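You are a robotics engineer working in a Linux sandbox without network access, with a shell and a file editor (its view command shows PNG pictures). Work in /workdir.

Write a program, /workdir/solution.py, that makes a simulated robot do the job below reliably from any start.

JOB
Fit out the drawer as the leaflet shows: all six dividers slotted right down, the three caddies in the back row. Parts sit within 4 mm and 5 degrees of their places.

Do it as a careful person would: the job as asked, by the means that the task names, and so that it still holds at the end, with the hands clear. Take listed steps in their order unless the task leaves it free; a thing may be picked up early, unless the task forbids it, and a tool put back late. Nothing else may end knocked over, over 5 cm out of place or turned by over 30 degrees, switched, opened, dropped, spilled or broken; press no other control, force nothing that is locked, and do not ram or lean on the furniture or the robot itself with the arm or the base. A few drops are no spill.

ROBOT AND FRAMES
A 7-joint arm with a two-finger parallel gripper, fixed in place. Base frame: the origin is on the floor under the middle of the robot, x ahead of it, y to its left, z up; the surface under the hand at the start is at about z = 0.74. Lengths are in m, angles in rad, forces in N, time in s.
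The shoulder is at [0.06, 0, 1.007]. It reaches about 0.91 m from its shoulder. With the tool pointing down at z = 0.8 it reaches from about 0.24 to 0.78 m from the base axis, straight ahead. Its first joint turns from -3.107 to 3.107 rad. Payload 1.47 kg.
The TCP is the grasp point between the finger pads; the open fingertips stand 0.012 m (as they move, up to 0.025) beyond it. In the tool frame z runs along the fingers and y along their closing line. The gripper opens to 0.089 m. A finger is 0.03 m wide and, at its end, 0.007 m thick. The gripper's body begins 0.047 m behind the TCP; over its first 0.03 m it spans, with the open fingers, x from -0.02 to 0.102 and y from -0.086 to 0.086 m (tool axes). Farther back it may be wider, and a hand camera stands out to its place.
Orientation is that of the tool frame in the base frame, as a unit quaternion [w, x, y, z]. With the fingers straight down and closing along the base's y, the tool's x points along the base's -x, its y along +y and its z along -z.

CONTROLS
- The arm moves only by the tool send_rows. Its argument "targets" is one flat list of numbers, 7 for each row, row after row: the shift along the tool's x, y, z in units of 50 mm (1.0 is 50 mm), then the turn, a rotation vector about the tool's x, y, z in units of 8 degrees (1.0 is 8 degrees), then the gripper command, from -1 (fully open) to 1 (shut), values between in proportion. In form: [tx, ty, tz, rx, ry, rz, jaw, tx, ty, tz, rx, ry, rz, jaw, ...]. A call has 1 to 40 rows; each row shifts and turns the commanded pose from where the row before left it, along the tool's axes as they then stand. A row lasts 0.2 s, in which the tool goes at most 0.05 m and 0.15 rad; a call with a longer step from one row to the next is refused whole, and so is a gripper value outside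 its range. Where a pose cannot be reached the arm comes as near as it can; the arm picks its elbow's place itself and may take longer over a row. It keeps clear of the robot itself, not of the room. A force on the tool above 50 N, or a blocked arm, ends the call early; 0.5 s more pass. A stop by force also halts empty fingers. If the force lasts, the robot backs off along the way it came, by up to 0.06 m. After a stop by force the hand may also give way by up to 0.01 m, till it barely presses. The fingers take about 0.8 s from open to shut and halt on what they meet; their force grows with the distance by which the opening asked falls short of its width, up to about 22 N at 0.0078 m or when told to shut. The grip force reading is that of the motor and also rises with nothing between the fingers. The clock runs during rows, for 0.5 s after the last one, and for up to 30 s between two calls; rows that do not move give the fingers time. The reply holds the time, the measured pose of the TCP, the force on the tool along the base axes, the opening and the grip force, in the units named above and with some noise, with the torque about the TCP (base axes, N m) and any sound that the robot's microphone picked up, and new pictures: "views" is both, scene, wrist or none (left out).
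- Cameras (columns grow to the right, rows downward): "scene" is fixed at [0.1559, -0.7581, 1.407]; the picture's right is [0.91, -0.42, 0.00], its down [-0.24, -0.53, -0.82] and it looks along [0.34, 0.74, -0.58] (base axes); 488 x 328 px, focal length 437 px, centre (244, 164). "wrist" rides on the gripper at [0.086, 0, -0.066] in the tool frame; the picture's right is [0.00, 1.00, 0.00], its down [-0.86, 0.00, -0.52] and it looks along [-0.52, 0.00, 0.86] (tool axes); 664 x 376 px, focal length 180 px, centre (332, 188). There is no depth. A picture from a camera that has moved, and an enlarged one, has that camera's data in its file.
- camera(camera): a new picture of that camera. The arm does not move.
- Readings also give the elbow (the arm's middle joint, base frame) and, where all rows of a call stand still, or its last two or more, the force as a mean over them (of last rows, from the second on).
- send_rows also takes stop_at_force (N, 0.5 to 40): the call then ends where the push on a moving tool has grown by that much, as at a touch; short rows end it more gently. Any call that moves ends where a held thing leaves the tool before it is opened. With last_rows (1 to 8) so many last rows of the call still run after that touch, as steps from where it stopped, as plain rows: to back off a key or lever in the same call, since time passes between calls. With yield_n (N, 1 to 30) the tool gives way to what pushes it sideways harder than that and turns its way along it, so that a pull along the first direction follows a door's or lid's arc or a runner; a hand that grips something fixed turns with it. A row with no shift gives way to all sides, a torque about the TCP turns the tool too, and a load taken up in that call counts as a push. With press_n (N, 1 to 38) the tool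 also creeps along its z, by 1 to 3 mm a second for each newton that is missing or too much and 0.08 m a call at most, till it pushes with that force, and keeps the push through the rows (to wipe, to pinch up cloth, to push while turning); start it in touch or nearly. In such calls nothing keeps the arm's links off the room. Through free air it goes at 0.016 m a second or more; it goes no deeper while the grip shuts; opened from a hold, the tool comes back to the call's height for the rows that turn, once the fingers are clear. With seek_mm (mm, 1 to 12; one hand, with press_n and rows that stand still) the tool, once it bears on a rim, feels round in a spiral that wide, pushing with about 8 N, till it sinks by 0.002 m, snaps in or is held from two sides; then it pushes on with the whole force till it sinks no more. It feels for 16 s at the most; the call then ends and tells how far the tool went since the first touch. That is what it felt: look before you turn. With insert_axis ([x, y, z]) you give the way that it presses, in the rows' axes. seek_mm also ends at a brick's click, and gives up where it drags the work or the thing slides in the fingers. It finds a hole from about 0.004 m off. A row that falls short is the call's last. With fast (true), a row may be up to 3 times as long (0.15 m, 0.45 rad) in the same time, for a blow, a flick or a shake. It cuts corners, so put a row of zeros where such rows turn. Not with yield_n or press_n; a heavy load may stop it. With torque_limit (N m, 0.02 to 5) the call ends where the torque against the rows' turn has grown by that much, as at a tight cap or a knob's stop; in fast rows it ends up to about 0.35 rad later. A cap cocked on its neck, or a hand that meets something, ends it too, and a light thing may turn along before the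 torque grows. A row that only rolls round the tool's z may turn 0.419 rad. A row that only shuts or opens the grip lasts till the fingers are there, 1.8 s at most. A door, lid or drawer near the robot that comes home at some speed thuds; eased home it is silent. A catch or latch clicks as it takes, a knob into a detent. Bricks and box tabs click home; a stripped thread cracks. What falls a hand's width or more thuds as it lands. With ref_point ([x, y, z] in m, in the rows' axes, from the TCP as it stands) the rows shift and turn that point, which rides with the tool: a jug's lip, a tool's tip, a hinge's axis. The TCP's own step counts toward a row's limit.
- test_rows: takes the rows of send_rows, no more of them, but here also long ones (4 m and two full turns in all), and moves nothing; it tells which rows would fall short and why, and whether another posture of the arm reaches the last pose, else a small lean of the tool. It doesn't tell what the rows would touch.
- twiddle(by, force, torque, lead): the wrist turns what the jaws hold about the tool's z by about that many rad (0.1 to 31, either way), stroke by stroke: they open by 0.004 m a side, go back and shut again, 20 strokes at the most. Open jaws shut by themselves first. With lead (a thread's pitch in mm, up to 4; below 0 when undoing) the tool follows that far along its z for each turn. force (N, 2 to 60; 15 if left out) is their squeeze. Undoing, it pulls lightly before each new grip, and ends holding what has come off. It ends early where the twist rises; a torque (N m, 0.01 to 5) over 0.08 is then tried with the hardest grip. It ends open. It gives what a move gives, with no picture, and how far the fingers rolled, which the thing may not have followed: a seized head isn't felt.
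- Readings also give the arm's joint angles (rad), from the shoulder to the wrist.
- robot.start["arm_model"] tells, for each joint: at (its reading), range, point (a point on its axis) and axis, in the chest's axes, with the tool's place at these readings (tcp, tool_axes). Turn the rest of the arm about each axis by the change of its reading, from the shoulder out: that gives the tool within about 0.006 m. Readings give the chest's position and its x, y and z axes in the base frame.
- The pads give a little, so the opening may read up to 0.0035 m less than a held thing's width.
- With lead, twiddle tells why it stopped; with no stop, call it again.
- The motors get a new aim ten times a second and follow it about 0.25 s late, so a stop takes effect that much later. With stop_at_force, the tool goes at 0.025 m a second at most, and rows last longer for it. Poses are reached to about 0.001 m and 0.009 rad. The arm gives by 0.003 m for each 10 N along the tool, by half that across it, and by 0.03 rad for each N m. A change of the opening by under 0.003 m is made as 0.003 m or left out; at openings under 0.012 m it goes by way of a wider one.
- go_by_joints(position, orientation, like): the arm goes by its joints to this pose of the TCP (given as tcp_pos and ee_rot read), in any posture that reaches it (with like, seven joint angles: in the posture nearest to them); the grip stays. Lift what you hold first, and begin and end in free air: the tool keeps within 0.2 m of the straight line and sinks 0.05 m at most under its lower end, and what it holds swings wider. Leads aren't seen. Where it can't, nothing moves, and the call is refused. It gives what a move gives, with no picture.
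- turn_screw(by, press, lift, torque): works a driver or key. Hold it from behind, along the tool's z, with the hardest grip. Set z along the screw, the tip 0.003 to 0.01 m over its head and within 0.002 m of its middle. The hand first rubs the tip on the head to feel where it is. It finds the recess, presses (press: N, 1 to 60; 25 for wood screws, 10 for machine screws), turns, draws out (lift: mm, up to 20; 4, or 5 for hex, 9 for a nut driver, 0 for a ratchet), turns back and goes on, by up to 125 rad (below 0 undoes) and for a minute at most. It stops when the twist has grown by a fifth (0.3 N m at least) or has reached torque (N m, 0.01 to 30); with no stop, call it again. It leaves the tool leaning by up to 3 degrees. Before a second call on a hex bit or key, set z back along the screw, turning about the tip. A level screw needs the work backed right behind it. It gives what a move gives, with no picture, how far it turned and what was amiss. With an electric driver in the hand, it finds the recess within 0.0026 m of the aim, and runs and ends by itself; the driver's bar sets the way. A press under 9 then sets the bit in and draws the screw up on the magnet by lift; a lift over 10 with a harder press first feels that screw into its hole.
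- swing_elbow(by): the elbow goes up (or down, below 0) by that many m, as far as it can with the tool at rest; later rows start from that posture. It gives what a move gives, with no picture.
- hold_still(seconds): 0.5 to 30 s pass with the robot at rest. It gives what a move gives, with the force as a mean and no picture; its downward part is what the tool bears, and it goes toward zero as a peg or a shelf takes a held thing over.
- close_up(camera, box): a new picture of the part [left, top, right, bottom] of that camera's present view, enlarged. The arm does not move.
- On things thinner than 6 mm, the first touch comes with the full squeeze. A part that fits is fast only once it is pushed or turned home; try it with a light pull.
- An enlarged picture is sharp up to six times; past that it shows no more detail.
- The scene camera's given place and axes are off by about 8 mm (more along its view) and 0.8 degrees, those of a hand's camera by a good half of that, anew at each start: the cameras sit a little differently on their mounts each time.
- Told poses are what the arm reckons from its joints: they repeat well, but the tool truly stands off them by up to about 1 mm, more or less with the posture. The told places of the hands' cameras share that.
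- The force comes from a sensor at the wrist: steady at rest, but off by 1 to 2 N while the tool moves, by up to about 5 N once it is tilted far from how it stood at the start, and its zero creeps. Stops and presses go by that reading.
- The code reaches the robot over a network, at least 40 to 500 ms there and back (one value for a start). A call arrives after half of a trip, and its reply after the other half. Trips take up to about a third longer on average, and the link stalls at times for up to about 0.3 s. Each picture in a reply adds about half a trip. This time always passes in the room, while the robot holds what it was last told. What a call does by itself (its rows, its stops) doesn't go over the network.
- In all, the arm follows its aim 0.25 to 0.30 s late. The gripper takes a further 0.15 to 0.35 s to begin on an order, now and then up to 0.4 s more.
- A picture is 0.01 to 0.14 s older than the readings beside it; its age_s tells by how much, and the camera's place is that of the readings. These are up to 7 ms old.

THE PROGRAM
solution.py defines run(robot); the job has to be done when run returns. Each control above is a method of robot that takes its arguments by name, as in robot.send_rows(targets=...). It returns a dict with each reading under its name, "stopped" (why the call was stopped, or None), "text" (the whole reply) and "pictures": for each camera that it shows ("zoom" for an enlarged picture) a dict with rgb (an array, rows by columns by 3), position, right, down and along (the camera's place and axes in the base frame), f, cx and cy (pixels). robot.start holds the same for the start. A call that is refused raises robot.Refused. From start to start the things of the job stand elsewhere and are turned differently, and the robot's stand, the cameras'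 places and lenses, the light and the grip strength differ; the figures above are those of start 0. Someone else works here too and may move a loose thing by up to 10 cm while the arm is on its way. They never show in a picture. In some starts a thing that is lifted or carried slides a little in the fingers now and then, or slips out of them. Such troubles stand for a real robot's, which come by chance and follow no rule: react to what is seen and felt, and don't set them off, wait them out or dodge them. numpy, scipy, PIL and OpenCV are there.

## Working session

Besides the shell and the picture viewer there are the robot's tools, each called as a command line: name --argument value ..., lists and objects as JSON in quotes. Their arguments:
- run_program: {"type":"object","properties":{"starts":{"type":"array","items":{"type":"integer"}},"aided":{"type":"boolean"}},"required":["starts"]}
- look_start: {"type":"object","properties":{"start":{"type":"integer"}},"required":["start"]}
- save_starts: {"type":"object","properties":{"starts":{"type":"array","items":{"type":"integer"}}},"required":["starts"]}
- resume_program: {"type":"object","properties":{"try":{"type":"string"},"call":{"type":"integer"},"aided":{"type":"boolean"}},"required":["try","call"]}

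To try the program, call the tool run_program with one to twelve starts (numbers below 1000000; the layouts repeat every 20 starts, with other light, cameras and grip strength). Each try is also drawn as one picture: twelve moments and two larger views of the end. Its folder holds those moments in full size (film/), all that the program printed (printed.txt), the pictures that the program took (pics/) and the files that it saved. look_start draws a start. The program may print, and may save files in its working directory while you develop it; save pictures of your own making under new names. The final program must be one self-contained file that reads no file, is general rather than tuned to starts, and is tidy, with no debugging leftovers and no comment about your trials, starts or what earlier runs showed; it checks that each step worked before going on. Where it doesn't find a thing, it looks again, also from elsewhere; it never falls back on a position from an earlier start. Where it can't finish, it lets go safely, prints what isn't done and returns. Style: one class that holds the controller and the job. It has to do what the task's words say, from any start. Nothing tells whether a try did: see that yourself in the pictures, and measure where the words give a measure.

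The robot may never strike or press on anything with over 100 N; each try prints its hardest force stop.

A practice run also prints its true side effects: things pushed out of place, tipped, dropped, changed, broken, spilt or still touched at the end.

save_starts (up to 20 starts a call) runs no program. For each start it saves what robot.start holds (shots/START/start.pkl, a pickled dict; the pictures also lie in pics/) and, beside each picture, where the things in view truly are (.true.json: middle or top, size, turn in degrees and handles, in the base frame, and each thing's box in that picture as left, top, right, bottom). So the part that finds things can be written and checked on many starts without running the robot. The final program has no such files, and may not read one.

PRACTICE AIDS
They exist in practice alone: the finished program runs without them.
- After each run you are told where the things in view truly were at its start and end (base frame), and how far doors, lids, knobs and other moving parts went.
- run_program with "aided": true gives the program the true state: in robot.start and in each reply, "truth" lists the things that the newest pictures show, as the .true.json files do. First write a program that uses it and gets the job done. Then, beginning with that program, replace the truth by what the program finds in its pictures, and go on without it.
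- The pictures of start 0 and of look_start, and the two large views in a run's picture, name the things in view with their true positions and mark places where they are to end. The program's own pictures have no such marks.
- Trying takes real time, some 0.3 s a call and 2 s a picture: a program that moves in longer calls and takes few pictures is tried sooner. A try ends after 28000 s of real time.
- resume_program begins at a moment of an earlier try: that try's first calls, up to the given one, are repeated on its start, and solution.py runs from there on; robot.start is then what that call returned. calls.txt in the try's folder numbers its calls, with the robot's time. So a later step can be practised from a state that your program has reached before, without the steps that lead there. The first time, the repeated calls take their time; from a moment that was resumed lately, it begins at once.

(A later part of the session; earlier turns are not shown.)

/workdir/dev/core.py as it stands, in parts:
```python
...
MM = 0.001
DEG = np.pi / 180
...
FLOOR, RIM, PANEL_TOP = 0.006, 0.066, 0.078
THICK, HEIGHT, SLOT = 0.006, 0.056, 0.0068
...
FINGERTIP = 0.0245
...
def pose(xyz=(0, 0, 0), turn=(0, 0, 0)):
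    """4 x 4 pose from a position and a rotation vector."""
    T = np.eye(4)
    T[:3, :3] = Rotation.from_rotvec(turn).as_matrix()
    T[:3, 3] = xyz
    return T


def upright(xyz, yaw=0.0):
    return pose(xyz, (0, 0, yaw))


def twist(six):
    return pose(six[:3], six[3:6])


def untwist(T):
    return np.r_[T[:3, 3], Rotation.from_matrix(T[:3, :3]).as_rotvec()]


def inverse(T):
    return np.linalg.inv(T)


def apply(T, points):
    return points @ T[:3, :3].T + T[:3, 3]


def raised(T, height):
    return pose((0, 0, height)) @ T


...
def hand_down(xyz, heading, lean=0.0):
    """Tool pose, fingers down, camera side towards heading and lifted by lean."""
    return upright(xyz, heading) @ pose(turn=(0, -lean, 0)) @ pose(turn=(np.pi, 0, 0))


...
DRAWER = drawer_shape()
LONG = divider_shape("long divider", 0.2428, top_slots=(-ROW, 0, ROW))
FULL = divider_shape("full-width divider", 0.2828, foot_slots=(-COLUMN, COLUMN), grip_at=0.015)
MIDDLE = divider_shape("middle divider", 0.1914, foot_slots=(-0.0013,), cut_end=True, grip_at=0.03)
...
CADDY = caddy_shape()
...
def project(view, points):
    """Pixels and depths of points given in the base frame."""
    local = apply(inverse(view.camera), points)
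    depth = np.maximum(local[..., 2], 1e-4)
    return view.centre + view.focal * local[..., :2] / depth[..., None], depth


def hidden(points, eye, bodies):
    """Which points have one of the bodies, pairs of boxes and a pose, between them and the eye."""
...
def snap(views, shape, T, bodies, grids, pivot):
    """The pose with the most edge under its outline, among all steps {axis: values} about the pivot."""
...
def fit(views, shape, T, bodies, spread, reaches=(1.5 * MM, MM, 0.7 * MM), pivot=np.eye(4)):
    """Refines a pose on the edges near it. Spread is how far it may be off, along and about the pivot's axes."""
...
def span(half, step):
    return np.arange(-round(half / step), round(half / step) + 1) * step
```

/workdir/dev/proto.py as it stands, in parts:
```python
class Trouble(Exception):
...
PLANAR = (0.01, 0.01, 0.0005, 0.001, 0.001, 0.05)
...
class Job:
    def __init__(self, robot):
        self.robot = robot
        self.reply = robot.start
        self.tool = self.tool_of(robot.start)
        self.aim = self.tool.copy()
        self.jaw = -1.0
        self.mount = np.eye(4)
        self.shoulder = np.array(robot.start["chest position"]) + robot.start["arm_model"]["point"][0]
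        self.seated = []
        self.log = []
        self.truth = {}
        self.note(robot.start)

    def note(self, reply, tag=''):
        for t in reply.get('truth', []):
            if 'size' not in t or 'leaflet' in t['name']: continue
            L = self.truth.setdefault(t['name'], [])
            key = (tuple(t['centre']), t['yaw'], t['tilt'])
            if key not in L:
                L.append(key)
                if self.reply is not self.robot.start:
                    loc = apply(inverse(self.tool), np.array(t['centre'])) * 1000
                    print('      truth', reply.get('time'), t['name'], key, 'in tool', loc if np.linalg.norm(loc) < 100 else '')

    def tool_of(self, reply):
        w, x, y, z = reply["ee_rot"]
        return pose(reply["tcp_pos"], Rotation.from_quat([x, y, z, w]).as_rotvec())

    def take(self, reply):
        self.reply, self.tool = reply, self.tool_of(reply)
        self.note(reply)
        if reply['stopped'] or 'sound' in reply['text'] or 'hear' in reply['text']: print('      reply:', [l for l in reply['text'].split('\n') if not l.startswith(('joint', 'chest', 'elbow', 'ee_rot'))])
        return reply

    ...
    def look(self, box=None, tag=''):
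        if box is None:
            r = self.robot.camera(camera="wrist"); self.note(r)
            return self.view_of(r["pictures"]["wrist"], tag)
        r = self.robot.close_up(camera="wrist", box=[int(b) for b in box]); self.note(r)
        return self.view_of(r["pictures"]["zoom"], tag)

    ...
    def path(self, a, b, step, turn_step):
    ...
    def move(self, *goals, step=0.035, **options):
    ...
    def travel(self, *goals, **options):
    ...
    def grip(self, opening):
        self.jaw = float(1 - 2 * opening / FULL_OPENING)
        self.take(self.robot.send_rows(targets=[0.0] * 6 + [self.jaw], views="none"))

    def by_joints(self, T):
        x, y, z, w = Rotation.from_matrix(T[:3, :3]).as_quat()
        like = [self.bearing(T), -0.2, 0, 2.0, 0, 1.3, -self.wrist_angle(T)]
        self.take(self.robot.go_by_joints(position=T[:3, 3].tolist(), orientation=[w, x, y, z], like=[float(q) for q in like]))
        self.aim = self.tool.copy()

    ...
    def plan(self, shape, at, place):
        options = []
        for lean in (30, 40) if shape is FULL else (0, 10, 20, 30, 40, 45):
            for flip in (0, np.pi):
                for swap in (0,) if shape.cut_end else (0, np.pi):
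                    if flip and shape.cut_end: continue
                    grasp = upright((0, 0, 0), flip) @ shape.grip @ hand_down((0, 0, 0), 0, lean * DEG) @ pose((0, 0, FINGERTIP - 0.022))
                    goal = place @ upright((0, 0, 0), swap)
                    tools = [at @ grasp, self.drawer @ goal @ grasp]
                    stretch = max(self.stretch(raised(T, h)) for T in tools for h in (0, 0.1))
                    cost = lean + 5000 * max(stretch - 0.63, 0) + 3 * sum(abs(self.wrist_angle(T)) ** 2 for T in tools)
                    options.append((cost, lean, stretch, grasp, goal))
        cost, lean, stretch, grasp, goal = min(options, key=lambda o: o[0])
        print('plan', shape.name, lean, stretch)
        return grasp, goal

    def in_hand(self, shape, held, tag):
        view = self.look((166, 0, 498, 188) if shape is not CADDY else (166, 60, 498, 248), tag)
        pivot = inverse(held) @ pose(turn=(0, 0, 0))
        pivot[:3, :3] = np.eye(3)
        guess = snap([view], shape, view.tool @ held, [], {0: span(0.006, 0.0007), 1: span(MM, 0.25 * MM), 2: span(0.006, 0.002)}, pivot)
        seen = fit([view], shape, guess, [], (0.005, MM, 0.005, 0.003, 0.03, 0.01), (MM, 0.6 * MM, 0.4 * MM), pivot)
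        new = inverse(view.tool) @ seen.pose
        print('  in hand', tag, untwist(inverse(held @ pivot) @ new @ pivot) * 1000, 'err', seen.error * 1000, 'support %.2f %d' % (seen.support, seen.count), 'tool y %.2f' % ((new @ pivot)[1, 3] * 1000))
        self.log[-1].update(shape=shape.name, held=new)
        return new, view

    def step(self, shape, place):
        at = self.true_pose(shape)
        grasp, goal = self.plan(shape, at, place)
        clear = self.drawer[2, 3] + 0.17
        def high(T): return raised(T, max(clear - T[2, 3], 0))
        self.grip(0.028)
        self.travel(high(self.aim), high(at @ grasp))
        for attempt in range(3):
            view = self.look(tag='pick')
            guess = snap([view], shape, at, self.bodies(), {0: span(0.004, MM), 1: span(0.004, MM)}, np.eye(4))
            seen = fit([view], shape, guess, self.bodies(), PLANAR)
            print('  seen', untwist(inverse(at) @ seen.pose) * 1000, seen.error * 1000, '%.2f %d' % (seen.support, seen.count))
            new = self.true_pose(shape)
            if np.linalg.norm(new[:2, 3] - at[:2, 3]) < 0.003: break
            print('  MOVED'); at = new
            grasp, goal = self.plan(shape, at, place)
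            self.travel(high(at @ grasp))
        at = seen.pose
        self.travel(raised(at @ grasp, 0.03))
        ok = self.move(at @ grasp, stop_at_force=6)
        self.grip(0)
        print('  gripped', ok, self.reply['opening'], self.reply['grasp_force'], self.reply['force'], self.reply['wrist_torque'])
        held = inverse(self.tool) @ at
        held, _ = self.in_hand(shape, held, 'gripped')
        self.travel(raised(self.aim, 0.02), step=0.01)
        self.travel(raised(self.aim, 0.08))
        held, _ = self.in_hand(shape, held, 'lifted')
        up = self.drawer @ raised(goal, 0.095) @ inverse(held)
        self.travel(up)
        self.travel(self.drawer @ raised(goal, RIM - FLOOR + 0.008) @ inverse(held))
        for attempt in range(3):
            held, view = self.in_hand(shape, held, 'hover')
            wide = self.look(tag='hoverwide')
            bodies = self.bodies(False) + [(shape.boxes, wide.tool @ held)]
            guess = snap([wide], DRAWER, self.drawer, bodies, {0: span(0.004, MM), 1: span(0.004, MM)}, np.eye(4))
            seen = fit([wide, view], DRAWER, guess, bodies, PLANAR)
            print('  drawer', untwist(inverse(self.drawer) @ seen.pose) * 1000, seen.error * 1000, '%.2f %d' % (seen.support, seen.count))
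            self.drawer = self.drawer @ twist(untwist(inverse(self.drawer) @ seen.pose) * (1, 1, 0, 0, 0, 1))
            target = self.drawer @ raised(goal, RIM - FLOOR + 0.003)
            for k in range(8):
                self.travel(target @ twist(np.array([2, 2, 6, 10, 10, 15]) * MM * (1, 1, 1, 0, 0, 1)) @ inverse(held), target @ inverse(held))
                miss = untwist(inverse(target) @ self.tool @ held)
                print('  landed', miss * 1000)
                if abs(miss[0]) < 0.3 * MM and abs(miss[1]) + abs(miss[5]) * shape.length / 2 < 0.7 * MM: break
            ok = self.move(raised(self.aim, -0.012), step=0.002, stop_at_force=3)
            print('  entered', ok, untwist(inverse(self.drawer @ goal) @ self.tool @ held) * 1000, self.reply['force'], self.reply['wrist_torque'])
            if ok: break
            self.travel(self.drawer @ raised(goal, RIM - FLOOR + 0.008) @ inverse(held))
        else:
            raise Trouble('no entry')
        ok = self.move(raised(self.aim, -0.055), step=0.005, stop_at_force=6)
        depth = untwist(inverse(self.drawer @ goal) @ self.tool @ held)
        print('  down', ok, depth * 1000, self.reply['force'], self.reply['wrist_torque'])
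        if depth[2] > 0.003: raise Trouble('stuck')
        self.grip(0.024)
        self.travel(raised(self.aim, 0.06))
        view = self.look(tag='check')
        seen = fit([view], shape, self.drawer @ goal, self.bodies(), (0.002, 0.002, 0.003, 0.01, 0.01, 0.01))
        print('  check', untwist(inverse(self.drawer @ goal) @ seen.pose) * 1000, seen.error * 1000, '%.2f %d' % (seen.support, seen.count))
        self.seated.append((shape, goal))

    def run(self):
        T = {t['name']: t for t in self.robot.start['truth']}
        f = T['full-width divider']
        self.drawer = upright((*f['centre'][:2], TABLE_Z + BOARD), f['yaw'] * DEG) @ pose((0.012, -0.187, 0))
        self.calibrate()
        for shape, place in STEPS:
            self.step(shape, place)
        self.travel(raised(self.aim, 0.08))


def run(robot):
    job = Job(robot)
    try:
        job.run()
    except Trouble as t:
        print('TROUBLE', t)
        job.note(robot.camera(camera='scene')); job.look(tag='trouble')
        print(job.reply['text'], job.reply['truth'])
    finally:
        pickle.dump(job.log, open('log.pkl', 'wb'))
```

View /workdir/runs/009_start5/film.png

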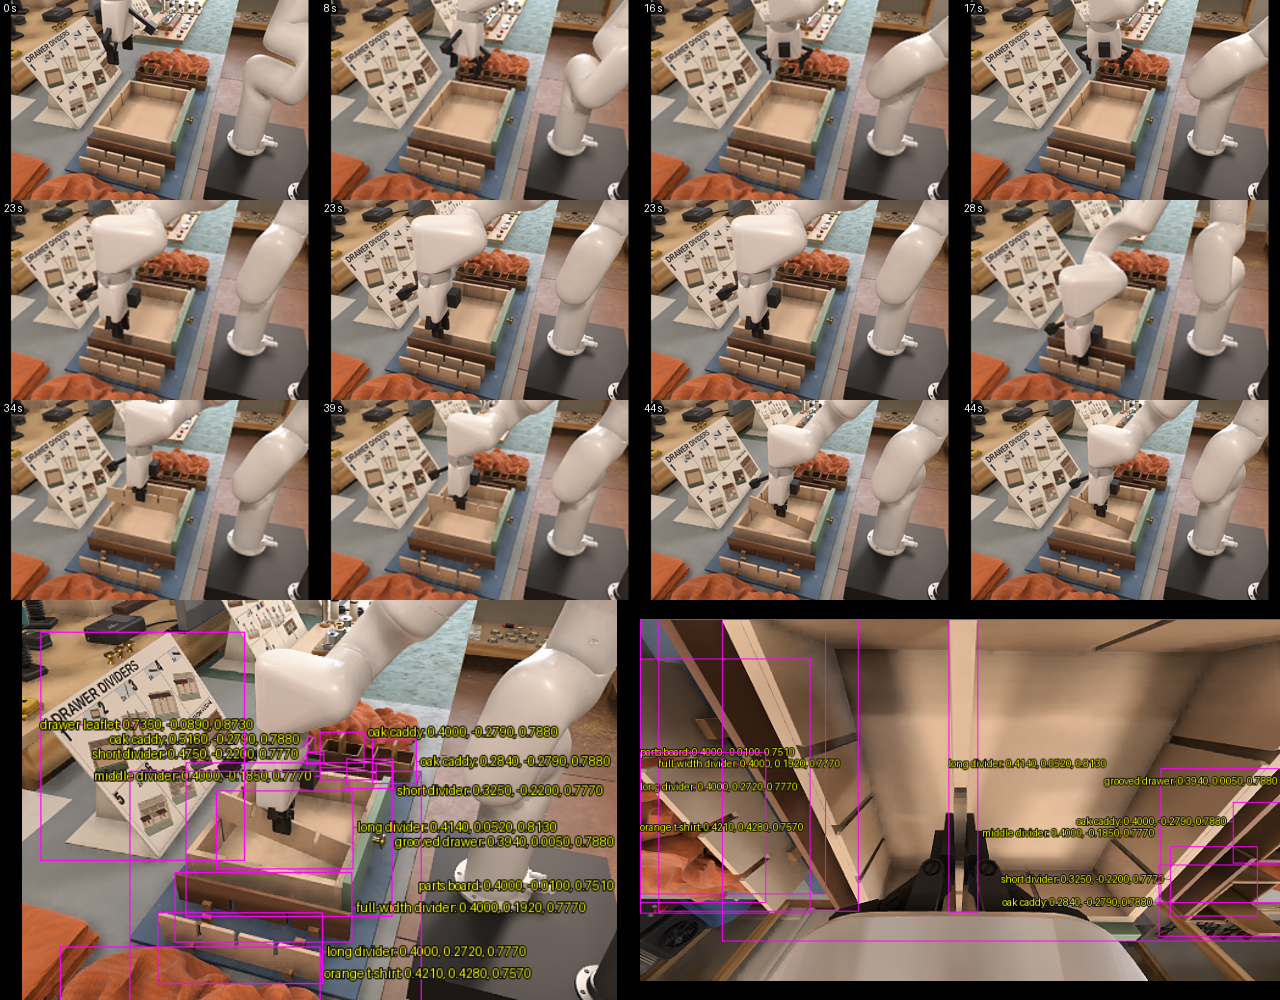

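```bash
cd /workdir; python - <<'E'
s=open('dev/proto.py').read()
s=s[:s.index('    def run(self):')]
s+='''
    def state(self, name, tag):
        for t in self.reply['truth']:
            if t['name'] == name and t['foot_top_z'][1] > 0.812:
                h = t['foot_top_z'][1] - t['foot_top_z'][0] - 0.056
                print('  ', tag, self.reply['time'], 'pitch %.2f' % (h / t['size'][0] / DEG), t['tilt'], apply(inverse(self.tool), np.array(t['centre'])) * 1000, self.reply['force'], self.reply['wrist_torque'], self.reply['opening'], self.reply['grasp_force'])

    def trial(self, shape, at, offset, depth, lean):
        print('TRIAL', shape.name, offset, depth, lean)
        grasp = upright((offset, 0, HEIGHT)) @ hand_down((0, 0, 0), 0, lean * DEG) @ pose((0, 0, FINGERTIP - 0.0245 + depth - 0.0245))
        self.grip(0.02)
        T = at @ grasp
        self.travel(raised(T, 0.12)) if self.flipped else self.by_joints(raised(T, 0.15))
        self.flipped = True
        self.look()
        self.travel(raised(T, 0.04))
        print(self.move(T, stop_at_force=6), self.tool[2, 3])
        self.grip(0)
        self.travel(raised(self.aim, 0.1))
        self.state(shape.name, 'lifted')
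        for k in range(3):
            self.take(self.robot.hold_still(seconds=3)); self.state(shape.name, 'hold')
        home = self.aim.copy()
        for d in ((0, -0.1, 0), (0.08, 0, 0), (0, 0, 0.05)):
            for k in range(2):
                self.travel(pose(d) @ home); self.state(shape.name, 'move %s' % (d,))
                self.travel(home); self.state(shape.name, 'back')
        # one end on the drawer's front panel
        self.travel(upright((0.275 + shape.length / 2 - 0.012, 0.005, 0.749 + 0.078 + 0.03)) @ grasp)
        self.travel(upright((0.275 + shape.length / 2 - 0.012, 0.005, 0.749 + 0.078 + 0.006)) @ grasp)
        self.state(shape.name, 'over')
        for k in range(6):
            self.move(raised(self.aim, -0.002)); self.take(self.robot.hold_still(seconds=0.5)); self.state(shape.name, 'press')
        self.travel(raised(self.aim, 0.06))
        self.travel(raised(T, 0.1))
        self.move(raised(T, 0.0), stop_at_force=8)
        self.grip(0.02)
        self.travel(raised(T, 0.12))

    def run(self):
        self.flipped = False
        self.note = lambda r: None
        self.trial(LONG, upright((0.4, 0.232, 0.749)), 0, 0.022, 0)
        self.trial(LONG, upright((0.4, 0.272, 0.749)), 0.022, 0.030, 0)
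        self.trial(FULL, upright((0.4, 0.192, 0.749)), 0.0, 0.022, 0)
        self.trial(MIDDLE, upright((0.4, -0.185, 0.749)), 0.025, 0.03, 25)


def run(robot):
    Job(robot).run()
'''
open('dev/exp1.py','w').write(s)
E
cat dev/core.py dev/exp1.py > solution.py; python -c "import solution"
```

```text
(no output)
```

run_program --starts '[5]' --aided true

```text
start 5: the program ran to its end; ended at 272 s after 164 calls; force stops 0; side effects: none; picture: runs/010_start5/film.png
truly, at the start (base frame, m): long divider middle [0.4, 0.272, 0.777], turned 0.0 degrees; long divider middle [0.4, 0.232, 0.777], turned 0.0 degrees; full-width divider middle [0.4, 0.192, 0.777], turned 0.0 degrees; middle divider middle [0.4, -0.185, 0.777], turned 0.0 degrees; short divider middle [0.325, -0.22, 0.777], turned 0.0 degrees; short divider middle [0.475, -0.22, 0.777], turned 0.0 degrees; oak caddy middle [0.284, -0.279, 0.788], turned 0.0 degrees; oak caddy middle [0.4, -0.279, 0.788], turned 0.0 degrees; oak caddy middle [0.516, -0.279, 0.788], turned 0.0 degrees; grooved drawer middle [0.394, 0.005, 0.788], turned -90.0 degrees; parts board middle [0.4, -0.01, 0.751], turned -90.0 degrees; drawer leaflet middle [0.735, -0.089, 0.873], turned -87.0 degrees
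truly, at the end (base frame, m): long divider middle [0.4, 0.272, 0.777], turned 0.0 degrees; long divider middle [0.401, 0.232, 0.777], turned 0.0 degrees; full-width divider middle [0.4, 0.192, 0.777], turned 0.0 degrees; middle divider middle [0.401, -0.185, 0.777], turned 0.0 degrees; short divider middle [0.325, -0.22, 0.777], turned 0.0 degrees; short divider middle [0.475, -0.22, 0.777], turned 0.0 degrees; oak caddy middle [0.284, -0.279, 0.788], turned 0.0 degrees; oak caddy middle [0.4, -0.279, 0.788], turned 0.0 degrees; oak caddy middle [0.516, -0.279, 0.788], turned 0.0 degrees; grooved drawer middle [0.393, 0.005, 0.788], turned -90.0 degrees; parts board middle [0.4, -0.01, 0.751], turned -90.0 degrees; orange t-shirt middle [0.42, -0.445, 0.759], its own corners (two of the hem, then the upper outer ends) [[0.492, -0.399, 0.742], [0.511, -0.41, 0.742], [0.458, -0.495, 0.741], [0.484, -0.493, 0.742]], the middle of its top edge [0.325, -0.456, 0.761], 23% lying open; drawer leaflet middle [0.735, -0.089, 0.873], turned -87.0 degrees
91.7 pitch 2.23 2 [-0.34  0.04 30.6 ] [1.0, -0.2, 1.7] [0.04, 0.27, -0.01] 0.0061 19.4
TRIAL middle divider 0.025 0.03 25
True 0.8001
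   lifted 215.4 pitch 0.00 0 [-34.74   0.13   9.36] [0.5, -0.3, -0.4] [0.04, 0.04, 0.02] 0.0061 19.1
   hold 219.1 pitch 0.00 0 [-34.92   0.23   9.28] [0.2, -0.3, -0.4] [0.05, 0.02, 0.02] 0.0061 19.1
   hold 222.8 pitch 0.00 0 [-34.92   0.23   9.28] [0.3, -0.2, -0.4] [0.04, 0.02, 0.01] 0.0061 19.1
   hold 226.4 pitch 0.00 0 [-34.92   0.23   9.28] [0.2, -0.3, -0.4] [0.04, 0.01, 0.02] 0.0061 19.9
   move (0, -0.1, 0) 227.8 pitch 0.00 0 [-34.3    0.16   8.9 ] [0.8, 0.2, -0.6] [-0.03, 0.07, -0.01] 0.0061 19.4
   back 229.2 pitch 0.00 0 [-35.32  -0.07   9.42] [0.2, -0.2, -0.4] [0.02, 0.01, 0.01] 0.0061 19.3
   move (0, -0.1, 0) 230.6 pitch 0.00 0 [-34.96   0.33   9.37] [0.8, 0.0, -0.5] [0.01, 0.1, -0.01] 0.0061 19.6
   back 231.9 pitch 0.00 0 [-34.3    0.43   9.13] [0.6, 0.1, -0.7] [-0.01, 0.05, -0.01] 0.0061 19.7
   move (0.08, 0, 0) 233.4 pitch 0.00 0 [-35.28   0.03   9.33] [0.5, 0.2, -0.6] [-0.02, 0.03, -0.01] 0.0061 20.0
   back 234.9 pitch 0.00 0 [-34.66   0.53   8.96] [0.4, 0.5, -0.2] [-0.06, 0.06, -0.03] 0.0061 19.3
   move (0.08, 0, 0) 236.6 pitch 0.30 0 [-34.69   0.17   9.72] [0.1, 0.1, -0.5] [-0.02, -0.01, -0.01] 0.0061 19.4
   back 238.0 pitch 0.00 0 [-34.97   0.37   9.14] [0.6, 0.5, -0.3] [-0.07, 0.06, -0.03] 0.0061 19.6
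   move (0, 0, 0.05) 239.1 pitch -0.00 0 [-35.13   0.47   9.35] [0.8, 0.0, -0.6] [0.02, 0.08, -0.01] 0.0061 19.5
   back 240.3 pitch 0.00 0 [-35.24   0.17   9.02] [0.5, 0.1, -0.1] [-0.01, 0.07, 0.0] 0.0061 19.7
   move (0, 0, 0.05) 241.4 pitch 0.30 0 [-34.42   0.43   9.86] [0.0, 0.2, -0.2] [-0.04, 0.0, -0.02] 0.0061 19.4
   back 242.6 pitch 0.00 0 [-34.62   0.27   9.47] [0.4, 0.4, -0.6] [-0.05, 0.03, -0.02] 0.0061 19.4
   over 245.5 pitch 0.30 0 [-34.61  -0.37   9.69] [0.5, 0.1, -0.1] [0.0, 0.08, -0.01] 0.0061 19.5
   press 247.7 pitch 0.30 0 [-34.7   -0.33   9.65] [0.7, 0.1, -0.5] [-0.01, 0.09, -0.01] 0.0061 19.2
   press 249.9 pitch 0.00 0 [-34.58  -0.23   9.38] [0.0, 0.0, -0.4] [0.0, -0.01, -0.01] 0.0061 19.7
   press 252.2 pitch 0.00 0 [-34.71  -0.23   9.43] [0.6, 0.3, 0.0] [-0.04, 0.09, -0.02] 0.0061 19.2
   press 254.5 pitch 0.60 1 [-34.87  -0.4    8.81] [0.4, 0.1, 1.1] [-0.01, 0.21, -0.01] 0.0061 18.8
   press 256.6 pitch 1.50 2 [-34.66  -0.5    7.99] [1.2, 0.0, 2.1] [-0.01, 0.23, 0.0] 0.0061 19.1
   press 258.8 pitch 2.70 3 [-34.98  -0.3    7.73] [0.7, -0.1, 1.7] [0.0, 0.23, 0.01] 0.0061 19.5
```

```bash
cd /workdir; cat runs/010_start5/printed.txt | cut -c1-200 | head -130
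```

```text
TRIAL long divider 0 0.022 0
True 0.8076
   lifted 13.4 pitch 0.24 0 [ 0.6   0.36 30.2 ] [0.4, 0.6, -0.7] [-0.08, 0.08, 0.0] 0.0061 19.9
   hold 17.1 pitch 0.00 0 [ 0.2   0.46 30.4 ] [0.4, 0.6, -0.7] [-0.1, 0.06, 0.0] 0.0061 19.3
   hold 20.8 pitch 0.00 0 [ 0.2   0.46 30.4 ] [0.4, 0.8, -0.7] [-0.12, 0.07, 0.01] 0.0061 19.5
   hold 24.5 pitch 0.00 0 [ 0.2   0.46 30.4 ] [0.4, 0.6, -0.6] [-0.1, 0.06, 0.0] 0.0061 19.5
   move (0, -0.1, 0) 25.9 pitch 0.00 0 [ 0.    0.02 31.  ] [0.4, 0.5, -0.6] [-0.1, 0.06, 0.01] 0.0061 19.9
   back 27.3 pitch 0.00 0 [ 0.3  -0.04 30.4 ] [0.0, 0.5, 0.0] [-0.07, 0.02, 0.0] 0.0061 19.6
   move (0, -0.1, 0) 28.6 pitch 0.24 0 [ 0.9   0.22 30.2 ] [0.4, 0.2, -0.5] [-0.05, 0.05, 0.0] 0.0061 20.3
   back 30.0 pitch 0.00 0 [ 0.4   0.26 30.2 ] [0.7, 0.2, 0.1] [-0.03, 0.1, 0.0] 0.0061 19.9
   move (0.08, 0, 0) 31.3 pitch 0.00 0 [ 0.6  -0.34 30.7 ] [0.1, 0.9, -0.1] [-0.13, 0.0, 0.01] 0.0061 20.0
   back 32.7 pitch 0.24 0 [ 0.88 -0.3  30.4 ] [0.5, 0.2, -0.1] [-0.03, 0.09, 0.01] 0.0061 18.8
   move (0.08, 0, 0) 34.1 pitch 0.24 0 [ 1.06  0.06 31.2 ] [0.6, 0.3, -0.3] [-0.04, 0.08, 0.01] 0.0061 20.0
   back 35.5 pitch 0.00 0 [ 1.    0.36 30.5 ] [0.3, 0.3, -0.2] [-0.05, 0.05, 0.0] 0.0061 19.3
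   move (0, 0, 0.05) 36.7 pitch 0.24 0 [ 0.76  0.16 30.1 ] [0.4, 0.8, -0.5] [-0.13, 0.06, 0.01] 0.0061 20.1
   back 37.9 pitch 0.00 0 [ 0.7   0.26 30.8 ] [0.2, 0.3, 0.1] [-0.05, 0.01, 0.0] 0.0061 19.3
   move (0, 0, 0.05) 39.1 pitch -0.00 0 [-0.1   0.16 30.8 ] [0.3, 0.4, -0.4] [-0.05, 0.05, 0.01] 0.0061 19.8
   back 40.3 pitch 0.00 0 [ 1.    0.46 30.6 ] [-0.1, 0.2, -0.4] [-0.04, -0.01, -0.01] 0.0061 19.9
   over 43.4 pitch 0.00 0 [ 0.46 -0.1  30.7 ] [0.5, 0.6, -0.3] [-0.09, 0.08, 0.0] 0.0061 20.0
   press 45.6 pitch 0.00 0 [ 0.7  0.1 31.1] [0.3, 0.6, -0.2] [-0.1, 0.04, 0.0] 0.0061 20.1
   press 47.8 pitch 0.00 0 [ 0.8 -0.1 30.7] [0.0, 0.3, 0.0] [-0.05, 0.0, 0.0] 0.0061 19.8
   press 50.0 pitch 0.00 0 [ 0.7 -0.2 30.4] [0.5, 0.6, 0.1] [-0.09, 0.07, 0.01] 0.0061 19.3
   press 52.1 pitch 0.47 0 [ 0.78 -0.1  30.8 ] [1.4, 0.3, 1.7] [-0.04, 0.23, 0.0] 0.0061 19.2
   press 54.3 pitch 1.41 1 [-0.21 -0.1  31.  ] [0.6, 0.2, 1.5] [-0.04, 0.18, 0.0] 0.0061 19.0
   press 56.5 pitch 2.83 3 [-0.32 -0.1  30.5 ] [0.8, -0.2, 1.6] [0.02, 0.15, 0.0] 0.0061 19.5
TRIAL long divider 0.022 0.03 0
True 0.7999
   lifted 76.6 pitch 0.00 0 [-21.55  -0.39  22.76] [0.2, 0.5, -0.3] [-0.08, 0.02, -0.01] 0.0061 19.1
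   hold 80.3 pitch 0.00 0 [-21.89   0.05  22.81] [0.3, 0.4, -0.4] [-0.05, 0.03, 0.0] 0.0061 19.3
   hold 84.0 pitch 0.00 0 [-21.89   0.05  22.81] [0.3, 0.3, -0.5] [-0.04, 0.03, 0.0] 0.0061 19.2
   hold 87.7 pitch 0.00 0 [-21.89   0.05  22.81] [0.5, 0.4, -0.4] [-0.05, 0.05, 0.0] 0.0061 19.3
   move (0, -0.1, 0) 89.1 pitch 0.24 0 [-21.89  -0.1   23.11] [0.0, 0.5, 0.2] [-0.08, -0.01, 0.0] 0.0061 19.5
   back 90.5 pitch 0.24 0 [-22.05  -0.35  23.16] [0.2, 0.0, -0.3] [0.0, 0.02, 0.0] 0.0061 18.9
   move (0, -0.1, 0) 91.8 pitch 0.24 0 [-21.99  -0.35  22.81] [0.3, 0.1, -0.6] [-0.03, 0.05, 0.0] 0.0061 19.0
   back 94.0 pitch 0.24 0 [-22.19   0.25  22.51] [0.7, 0.5, -0.6] [-0.07, 0.09, 0.0] 0.0061 18.8
   move (0.08, 0, 0) 96.2 pitch 0.24 0 [-21.89   0.35  23.31] [0.3, 0.2, -0.2] [-0.03, 0.03, 0.0] 0.0061 19.5
   back 97.6 pitch 0.24 0 [-21.95  -0.19  23.34] [0.3, 0.3, -0.1] [-0.05, 0.05, 0.0] 0.0061 19.4
   move (0.08, 0, 0) 99.0 pitch 0.24 0 [-21.81  -0.25  23.59] [0.1, 0.3, -0.6] [-0.05, -0.01, 0.0] 0.0061 19.4
   back 100.5 pitch 0.24 0 [-22.35  -0.49  23.14] [0.3, 0.5, -0.1] [-0.07, 0.03, 0.0] 0.0061 19.3
   move (0, 0, 0.05) 101.7 pitch 0.24 0 [-21.6   -0.52  23.1 ] [0.4, 0.2, -0.4] [-0.03, 0.05, 0.0] 0.0061 19.1
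   back 102.9 pitch 0.24 0 [-21.64  -0.37  22.36] [0.0, 0.5, -0.2] [-0.07, -0.01, 0.0] 0.0061 19.7
   move (0, 0, 0.05) 104.1 pitch 0.24 0 [-21.54   0.27  22.26] [0.5, 0.4, -0.5] [-0.06, 0.06, 0.01] 0.0061 19.1
   back 105.2 pitch 0.24 0 [-21.94   0.41  22.46] [0.1, 0.4, -0.3] [-0.07, -0.01, 0.0] 0.0061 19.6
   over 109.4 pitch 0.00 0 [-21.8  -0.1  23.2] [0.6, 0.0, -0.3] [0.01, 0.08, 0.01] 0.0061 19.4
   press 111.6 pitch 0.00 0 [-21.7  -0.2  23.3] [0.4, 0.2, -0.4] [-0.03, 0.04, 0.0] 0.0061 19.3
   press 113.8 pitch 0.00 0 [-21.7  -0.2  23. ] [0.5, 0.1, -0.2] [0.0, 0.06, 0.01] 0.0061 19.1
   press 115.9 pitch 0.00 0 [-21.7  -0.2  22.8] [0.3, 0.1, -0.5] [0.0, 0.04, 0.01] 0.0061 18.9
   press 118.1 pitch 0.71 1 [-21.67  -0.2   22.33] [0.8, 0.2, 2.1] [-0.04, 0.22, 0.02] 0.0061 19.2
   press 120.3 pitch 1.89 2 [-21.87  -0.2   22.23] [0.8, 0.0, 1.8] [-0.02, 0.22, 0.02] 0.0061 18.8
   press 122.5 pitch 2.83 3 [-21.87  -0.2   22.23] [1.2, 0.3, 2.2] [-0.06, 0.29, 0.01] 0.0061 18.9
TRIAL full-width divider 0.0 0.022 0
True 0.8072
   lifted 144.9 pitch 0.00 0 [-0.28  0.12 30.1 ] [0.2, 0.0, -0.5] [0.01, 0.03, 0.0] 0.0061 19.4
   hold 148.7 pitch 0.00 0 [-0.28  0.12 29.9 ] [0.2, 0.1, -0.2] [-0.01, 0.03, 0.0] 0.0061 19.9
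   hold 152.3 pitch 0.00 0 [-0.28  0.12 29.9 ] [0.1, 0.1, -0.3] [-0.01, 0.03, 0.0] 0.0061 19.4
   hold 156.1 pitch 0.00 0 [-0.28  0.12 29.9 ] [0.1, 0.0, -0.2] [0.0, 0.03, 0.0] 0.0061 19.6
   move (0, -0.1, 0) 157.4 pitch 0.00 0 [ 0.52 -0.18 30.5 ] [0.2, 0.4, -0.3] [-0.05, 0.04, 0.0] 0.0061 20.3
   back 159.6 pitch 0.00 0 [-0.38  0.38 30.3 ] [0.6, 0.2, -0.5] [-0.03, 0.1, 0.0] 0.0061 19.6
   move (0, -0.1, 0) 161.8 pitch 0.40 1 [ 0.42  0.4  30.4 ] [0.4, 0.5, -0.6] [-0.07, 0.07, 0.0] 0.0061 19.7
   back 164.0 pitch 0.00 0 [ 0.02 -0.4  30.1 ] [0.2, 0.2, -0.4] [-0.02, 0.03, 0.0] 0.0061 19.3
   move (0.08, 0, 0) 166.1 pitch 0.20 0 [ 0.11 -0.4  30.8 ] [0.3, 0.1, -0.4] [-0.01, 0.04, 0.0] 0.0061 19.4
   back 167.7 pitch 0.20 0 [ 0.24 -0.3  30.6 ] [0.5, -0.1, -0.7] [0.01, 0.09, 0.0] 0.0061 19.4
   move (0.08, 0, 0) 169.0 pitch 0.20 0 [ 0.34 -0.1  30.1 ] [0.1, 0.2, -0.4] [-0.03, 0.03, 0.01] 0.0061 19.5
   back 170.4 pitch 0.20 0 [ 0.14  0.1  31.  ] [0.4, 0.1, -0.3] [0.0, 0.05, 0.01] 0.0061 19.6
   move (0, 0, 0.05) 171.8 pitch 0.20 0 [-0.56  0.04 30.8 ] [0.0, 0.2, -0.8] [-0.03, 0.01, 0.0] 0.0061 19.4
   back 173.0 pitch 0.20 0 [ 0.08  0.3  30.3 ] [0.7, -0.1, -0.4] [0.01, 0.09, 0.0] 0.0061 19.3
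   move (0, 0, 0.05) 174.2 pitch 0.20 0 [ 0.2  -0.06 30.3 ] [0.3, 0.1, -0.5] [-0.02, 0.04, 0.0] 0.0061 19.3
   back 175.4 pitch 0.20 0 [-0.3   0.44 31.  ] [0.5, 0.4, -0.1] [-0.06, 0.08, -0.01] 0.0061 19.6
   over 178.5 pitch 0.40 0 [-0.2  -0.08 30.3 ] [0.2, 0.2, -0.4] [-0.04, 0.03, 0.0] 0.0061 19.1
   press 180.7 pitch 0.20 0 [-0.1  -0.18 30.2 ] [0.5, 0.0, -0.3] [0.0, 0.08, 0.0] 0.0061 20.2
   press 182.9 pitch 0.20 0 [-0.3  -0.18 31.  ] [0.5, 0.3, -0.6] [-0.05, 0.08, 0.0] 0.0061 19.3
   press 185.2 pitch 0.40 0 [ 0.   -0.08 30.7 ] [0.4, -0.2, -0.4] [0.03, 0.07, 0.0] 0.0061 19.5
   press 187.4 pitch 0.40 0 [-0.2   0.14 30.6 ] [0.8, 0.4, 1.0] [0.02, 0.22, -0.05] 0.0061 20.0
   press 189.6 pitch 1.21 1 [-0.44  0.34 30.5 ] [1.0, 0.0, 1.2] [0.03, 0.3, -0.01] 0.0061 19.4
   press 191.7 pitch 2.23 2 [-0.34  0.04 30.6 ] [1.0, -0.2, 1.7] [0.04, 0.27, -0.01] 0.0061 19.4
TRIAL middle divider 0.025 0.03 25
True 0.8001
   lifted 215.4 pitch 0.00 0 [-34.74   0.13   9.36] [0.5, -0.3, -0.4] [0.04, 0.04, 0.02] 0.0061 19.1
   hold 219.1 pitch 0.00 0 [-34.92   0.23   9.28] [0.2, -0.3, -0.4] [0.05, 0.02, 0.02] 0.0061 19.1
   hold 222.8 pitch 0.00 0 [-34.92   0.23   9.28] [0.3, -0.2, -0.4] [0.04, 0.02, 0.01] 0.0061 19.1
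   hold 226.4 pitch 0.00 0 [-34.92   0.23   9.28] [0.2, -0.3, -0.4] [0.04, 0.01, 0.02] 0.0061 19.9
   move (0, -0.1, 0) 227.8 pitch 0.00 0 [-34.3    0.16   8.9 ] [0.8, 0.2, -0.6] [-0.03, 0.07, -0.01] 0.0061 19.4
   back 229.2 pitch 0.00 0 [-35.32  -0.07   9.42] [0.2, -0.2, -0.4] [0.02, 0.01, 0.01] 0.0061 19.3
   move (0, -0.1, 0) 230.6 pitch 0.00 0 [-34.96   0.33   9.37] [0.8, 0.0, -0.5] [0.01, 0.1, -0.01] 0.0061 19.6
   back 231.9 pitch 0.00 0 [-34.3    0.43   9.13] [0.6, 0.1, -0.7] [-0.01, 0.05, -0.01] 0.0061 19.7
   move (0.08, 0, 0) 233.4 pitch 0.00 0 [-35.28   0.03   9.33] [0.5, 0.2, -0.6] [-0.02, 0.03, -0.01] 0.0061 20.0
   back 234.9 pitch 0.00 0 [-34.66   0.53   8.96] [0.4, 0.5, -0.2] [-0.06, 0.06, -0.03] 0.0061 19.3
   move (0.08, 0, 0) 236.6 pitch 0.30 0 [-34.69   0.17   9.72] [0.1, 0.1, -0.5] [-0.02, -0.01, -0.01] 0.0061 19.4
   back 238.0 pitch 0.00 0 [-34.97   0.37   9.14] [0.6, 0.5, -0.3] [-0.07, 0.06, -0.03] 0.0061 19.6
   move (0, 0, 0.05) 239.1 pitch -0.00 0 [-35.13   0.47   9.35] [0.8, 0.0, -0.6] [0.02, 0.08, -0.01] 0.0061 19.5
   back 240.3 pitch 0.00 0 [-35.24   0.17   9.02] [0.5, 0.1, -0.1] [-0.01, 0.07, 0.0] 0.0061 19.7
   move (0, 0, 0.05) 241.4 pitch 0.30 0 [-34.42   0.43   9.86] [0.0, 0.2, -0.2] [-0.04, 0.0, -0.02] 0.0061 19.4
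   back 242.6 pitch 0.00 0 [-34.62   0.27   9.47] [0.4, 0.4, -0.6] [-0.05, 0.03, -0.02] 0.0061 19.4
   over 245.5 pitch 0.30 0 [-34.61  -0.37   9.69] [0.5, 0.1, -0.1] [0.0, 0.08, -0.01] 0.0061 19.5
   press 247.7 pitch 0.30 0 [-34.7   -0.33   9.65] [0.7, 0.1, -0.5] [-0.01, 0.09, -0.01] 0.0061 19.2
   press 249.9 pitch 0.00 0 [-34.58  -0.23   9.38] [0.0, 0.0, -0.4] [0.0, -0.01, -0.01] 0.0061 19.7
   press 252.2 pitch 0.00 0 [-34.71  -0.23   9.43] [0.6, 0.3, 0.0] [-0.04, 0.09, -0.02] 0.0061 19.2
   press 254.5 pitch 0.60 1 [-34.87  -0.4    8.81] [0.4, 0.1, 1.1] [-0.01, 0.21, -0.01] 0.0061 18.8
   press 256.6 pitch 1.50 2 [-34.66  -0.5    7.99] [1.2, 0.0, 2.1] [-0.01, 0.23, 0.0] 0.0061 19.1
   press 258.8 pitch 2.70 3 [-34.98  -0.3    7.73] [0.7, -0.1, 1.7] [0.0, 0.23, 0.01] 0.0061 19.5
```

```bash
cd /workdir; cat dev/core.py dev/proto.py > solution.py; cat > dev/show.py <<'E'
import sys, pickle
sys.path.insert(0,'/workdir')
import numpy as np, cv2
def tile(ims, cols):
    h=max(i.shape[0] for i in ims); w=max(i.shape[1] for i in ims)
    rows=(len(ims)+cols-1)//cols
    out=np.zeros((rows*h,cols*w,3),np.uint8)
    for k,i in enumerate(ims):
        if i.ndim==2: i=np.dstack([i]*3)
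        out[k//cols*h:k//cols*h+i.shape[0],k%cols*w:k%cols*w+i.shape[1]]=np.clip(i,0,255)
    return out
def save(name,im): cv2.imwrite('/workdir/v/'+name+'.png',np.clip(im,0,255).astype(np.uint8)[...,::-1] if im.ndim==3 else np.clip(im,0,255).astype(np.uint8))
def outline(S,im,view,shape,T,bodies=(),colour=(0,255,0),k=1):
    P=S.apply(T,shape.points); px,d=S.project(view,P)
    ok=~S.hidden(P,view.camera[:3,3],list(bodies)+[(shape.boxes,T)]+view.bodies)&(d>0.02)
    for p in px[ok]:
        if abs(p).max()<5000: cv2.circle(im,(int(((p[0]+.5)*k-.5)*16),int(((p[1]+.5)*k-.5)*16)),12,colour,-1,cv2.LINE_AA,4)
    return im
E
python - <<'E'
import sys; sys.path.insert(0,'/workdir/dev')
from show import *
L=pickle.load(open('/workdir/runs/009_start5/log.pkl','rb'))
print([(l['tag'],l['rgb'].shape,l['f']) for l in L])
save('a',tile([l['rgb'] for l in L if l['tag'] in('gripped','lifted','hover','hoverwide')],2))
E
```

```text
[('cal', (376, 664, 3), 180.4), ('cal', (376, 664, 3), 180.4), ('cal', (376, 664, 3), 180.4), ('cal', (376, 664, 3), 180.4), ('pick', (376, 664, 3), 180.4), ('gripped', (376, 664, 3), 360.7), ('lifted', (376, 664, 3), 360.7), ('hover', (376, 664, 3), 360.7), ('hoverwide', (376, 664, 3), 180.4), ('trouble', (376, 664, 3), 180.4)]
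```

View /workdir/v/a.png

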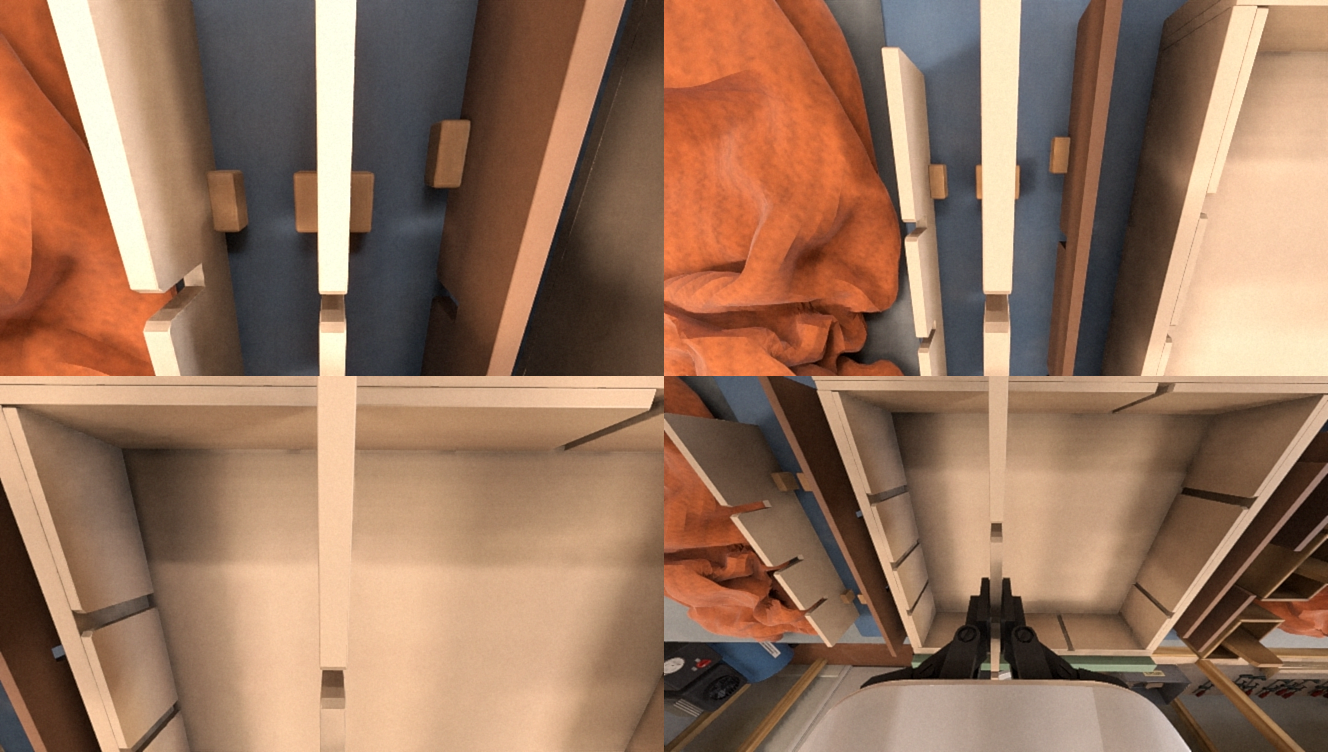

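```bash
cd /workdir; python - <<'E'
s=open('dev/proto.py').read()
a=s.index("    def note(self"); b=s.index("    def tool_of")
s=s[:a]+'''    def note(self, reply, tag=''):
        for t in reply.get('truth', []):
            if 'size' not in t or 'leaflet' in t['name'] or 'shirt' in t['name']: continue
            c = np.array(t['centre'])
            loc = apply(inverse(self.tool), c) * 1000
            if self.holding and t['name'].endswith(self.holding) and abs(loc[1]) < 8 and np.linalg.norm(loc) < 75:
                if self.last is None or np.abs(loc - self.last[0]).max() > 1.6 or abs(t['tilt'] - self.last[1]) > 2:
                    print('      HELD' if self.last is None else '      SLID', reply.get('time'), t['name'], loc, 'tilt', t['tilt'], t['foot_top_z'])
                    self.last = loc, t['tilt']
                self.lastc = c
                continue
            L = self.truth.setdefault(t['name'], [])
            if not any(np.abs(c - k[0]).max() < 0.0025 and abs(t['yaw'] - k[1]) % 180 < 2.5 for k in L):
                L.append((c, t['yaw']))
                if self.reply is not self.robot.start:
                    print('      truth', reply.get('time'), t['name'], t['centre'], t['yaw'], t['tilt'])

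'''+s[b:]
s=s.replace("self.truth = {}\n","self.truth = {}\n        self.holding = None\n        self.last = None\n")
s=s.replace("""print('      reply:', [l for l in reply['text'].split('\\n') if not l.startswith(('joint', 'chest', 'elbow', 'ee_rot'))])""",
"""print('      reply:', reply['stopped'], [l[:90] for l in reply['text'].split('\\n') if not l.startswith(('joint', 'chest', 'elbow', 'ee_rot', 'tcp', 'wrist', 'stopped', 'grasp'))])""")
s=s.replace("pose((0, 0, FINGERTIP - 0.022))","pose((0, 0, 0.025 - FINGERTIP))")
s=s.replace("(0.005, MM, 0.005, 0.003, 0.03, 0.01)","(0.005, MM, 0.0003, 0.001, 0.001, 0.01)").replace(", 2: span(0.006, 0.002)}, pivot)","}, pivot)")
s=s.replace("(166, 0, 498, 188) if shape is not CADDY else (166, 60, 498, 248)","(166, 0, 498, 188) if shape in (LONG, FULL) else (166, 60, 498, 248)")
a=s.index("        held = inverse(self.tool) @ at\n"); b=s.index("    def run(self)")
s=s[:a]+'''        held = inverse(self.tool) @ at
        self.holding, self.last = shape.name, None
        self.travel(raised(self.aim, 0.02), step=0.01)
        self.travel(raised(self.aim, 0.08))
        held, _ = self.in_hand(shape, held, 'lifted')
        up = self.drawer @ raised(goal, 0.095) @ inverse(held)
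        self.travel(up, self.drawer @ raised(goal, RIM - FLOOR + 0.012) @ inverse(held))
        for attempt in range(3):
            _, view = self.in_hand(shape, held, 'hover')
            wide = self.look(tag='hoverwide')
            bodies = self.bodies(False) + [(shape.boxes, wide.tool @ held)]
            guess = snap([wide], DRAWER, self.drawer, bodies, {0: span(0.004, MM), 1: span(0.004, MM)}, np.eye(4))
            seen = fit([wide, view], DRAWER, guess, bodies, PLANAR)
            print('  drawer', untwist(inverse(self.drawer) @ seen.pose) * 1000, '%.2f %d' % (seen.support, seen.count))
            self.drawer = self.drawer @ twist(untwist(inverse(self.drawer) @ seen.pose) * (1, 1, 0, 0, 0, 1))
            G = self.drawer @ goal
            half = shape.length / 2
            def at_(depth, shift=0.0, tilt=0.0):
                return G @ pose((shift - half, 0, RIM - FLOOR - depth), (0, -tilt, 0)) @ pose((half, 0, 0)) @ inverse(held)
            def report(tag):
                self.take(self.robot.hold_still(seconds=0.5))
                P = inverse(G) @ self.tool @ held
                ends = apply(P, np.array([(-half, 0, 0), (half, 0, 0)])) - [(-half, 0, RIM - FLOOR), (half, 0, RIM - FLOOR)]
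                f = np.array(self.reply['force']) @ G[:3, :3]; t = np.array(self.reply['wrist_torque']) @ G[:3, :3]
                if tag == 'above': self.zero = f, t
                print('  %-8s' % tag, 'A', ends[0] * 1000, 'B', ends[1] * 1000, 'F', f - self.zero[0], 'T', t - self.zero[1])
                return (f - self.zero[0])[2]
            tilt, shift = (0, 0) if shape is CADDY else (0.031, 0.0015)
            self.travel(at_(-0.003, shift, tilt)); report('above')
            self.move(at_(0.004, shift, tilt), step=0.002, stop_at_force=4)
            if report('first') < 1.2:
                if shape is not CADDY:
                    self.move(at_(0.004, -0.0007, tilt), step=0.002); report('pushed')
                self.move(at_(0.004, -0.0007 * (shape is not CADDY), 0), at_(0.009, -0.0003, 0), step=0.002, stop_at_force=5)
                if report('level') < 1.5: break
            self.travel(at_(-0.012))
        else:
            raise Trouble('no entry')
        for limit in (8, 16):
            ok = self.move(at_(0.063), step=0.005, stop_at_force=limit)
            report('down')
            depth = untwist(inverse(self.drawer @ goal) @ self.tool @ held)
            if depth[2] < 0.002: break
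        else:
            raise Trouble('stuck')
        self.grip(0.022)
        self.holding = None
        self.travel(raised(self.aim, 0.06))
        view = self.look(tag='check')
        seen = fit([view], shape, self.drawer @ goal, self.bodies(), (0.002, 0.002, 0.003, 0.01, 0.01, 0.01))
        print('  check', untwist(inverse(self.drawer @ goal) @ seen.pose) * 1000, '%.2f %d' % (seen.support, seen.count))
        self.seated.append((shape, goal))

'''+s[b:]
s=s.replace("""        print(job.reply['text'], job.reply['truth'])\n""","").replace("self.grip(0.028)","self.grip(0.022)")
s=s.replace("        pickle.dump(job.log, open('log.pkl', 'wb'))","        pickle.dump(job.log, open('log.pkl', 'wb'))\n        print('.\\n' * 30)")
open('dev/proto.py','w').write(s)
E
cat dev/core.py dev/proto.py > solution.py; python -c "import solution"
```

```text
(no output)
```

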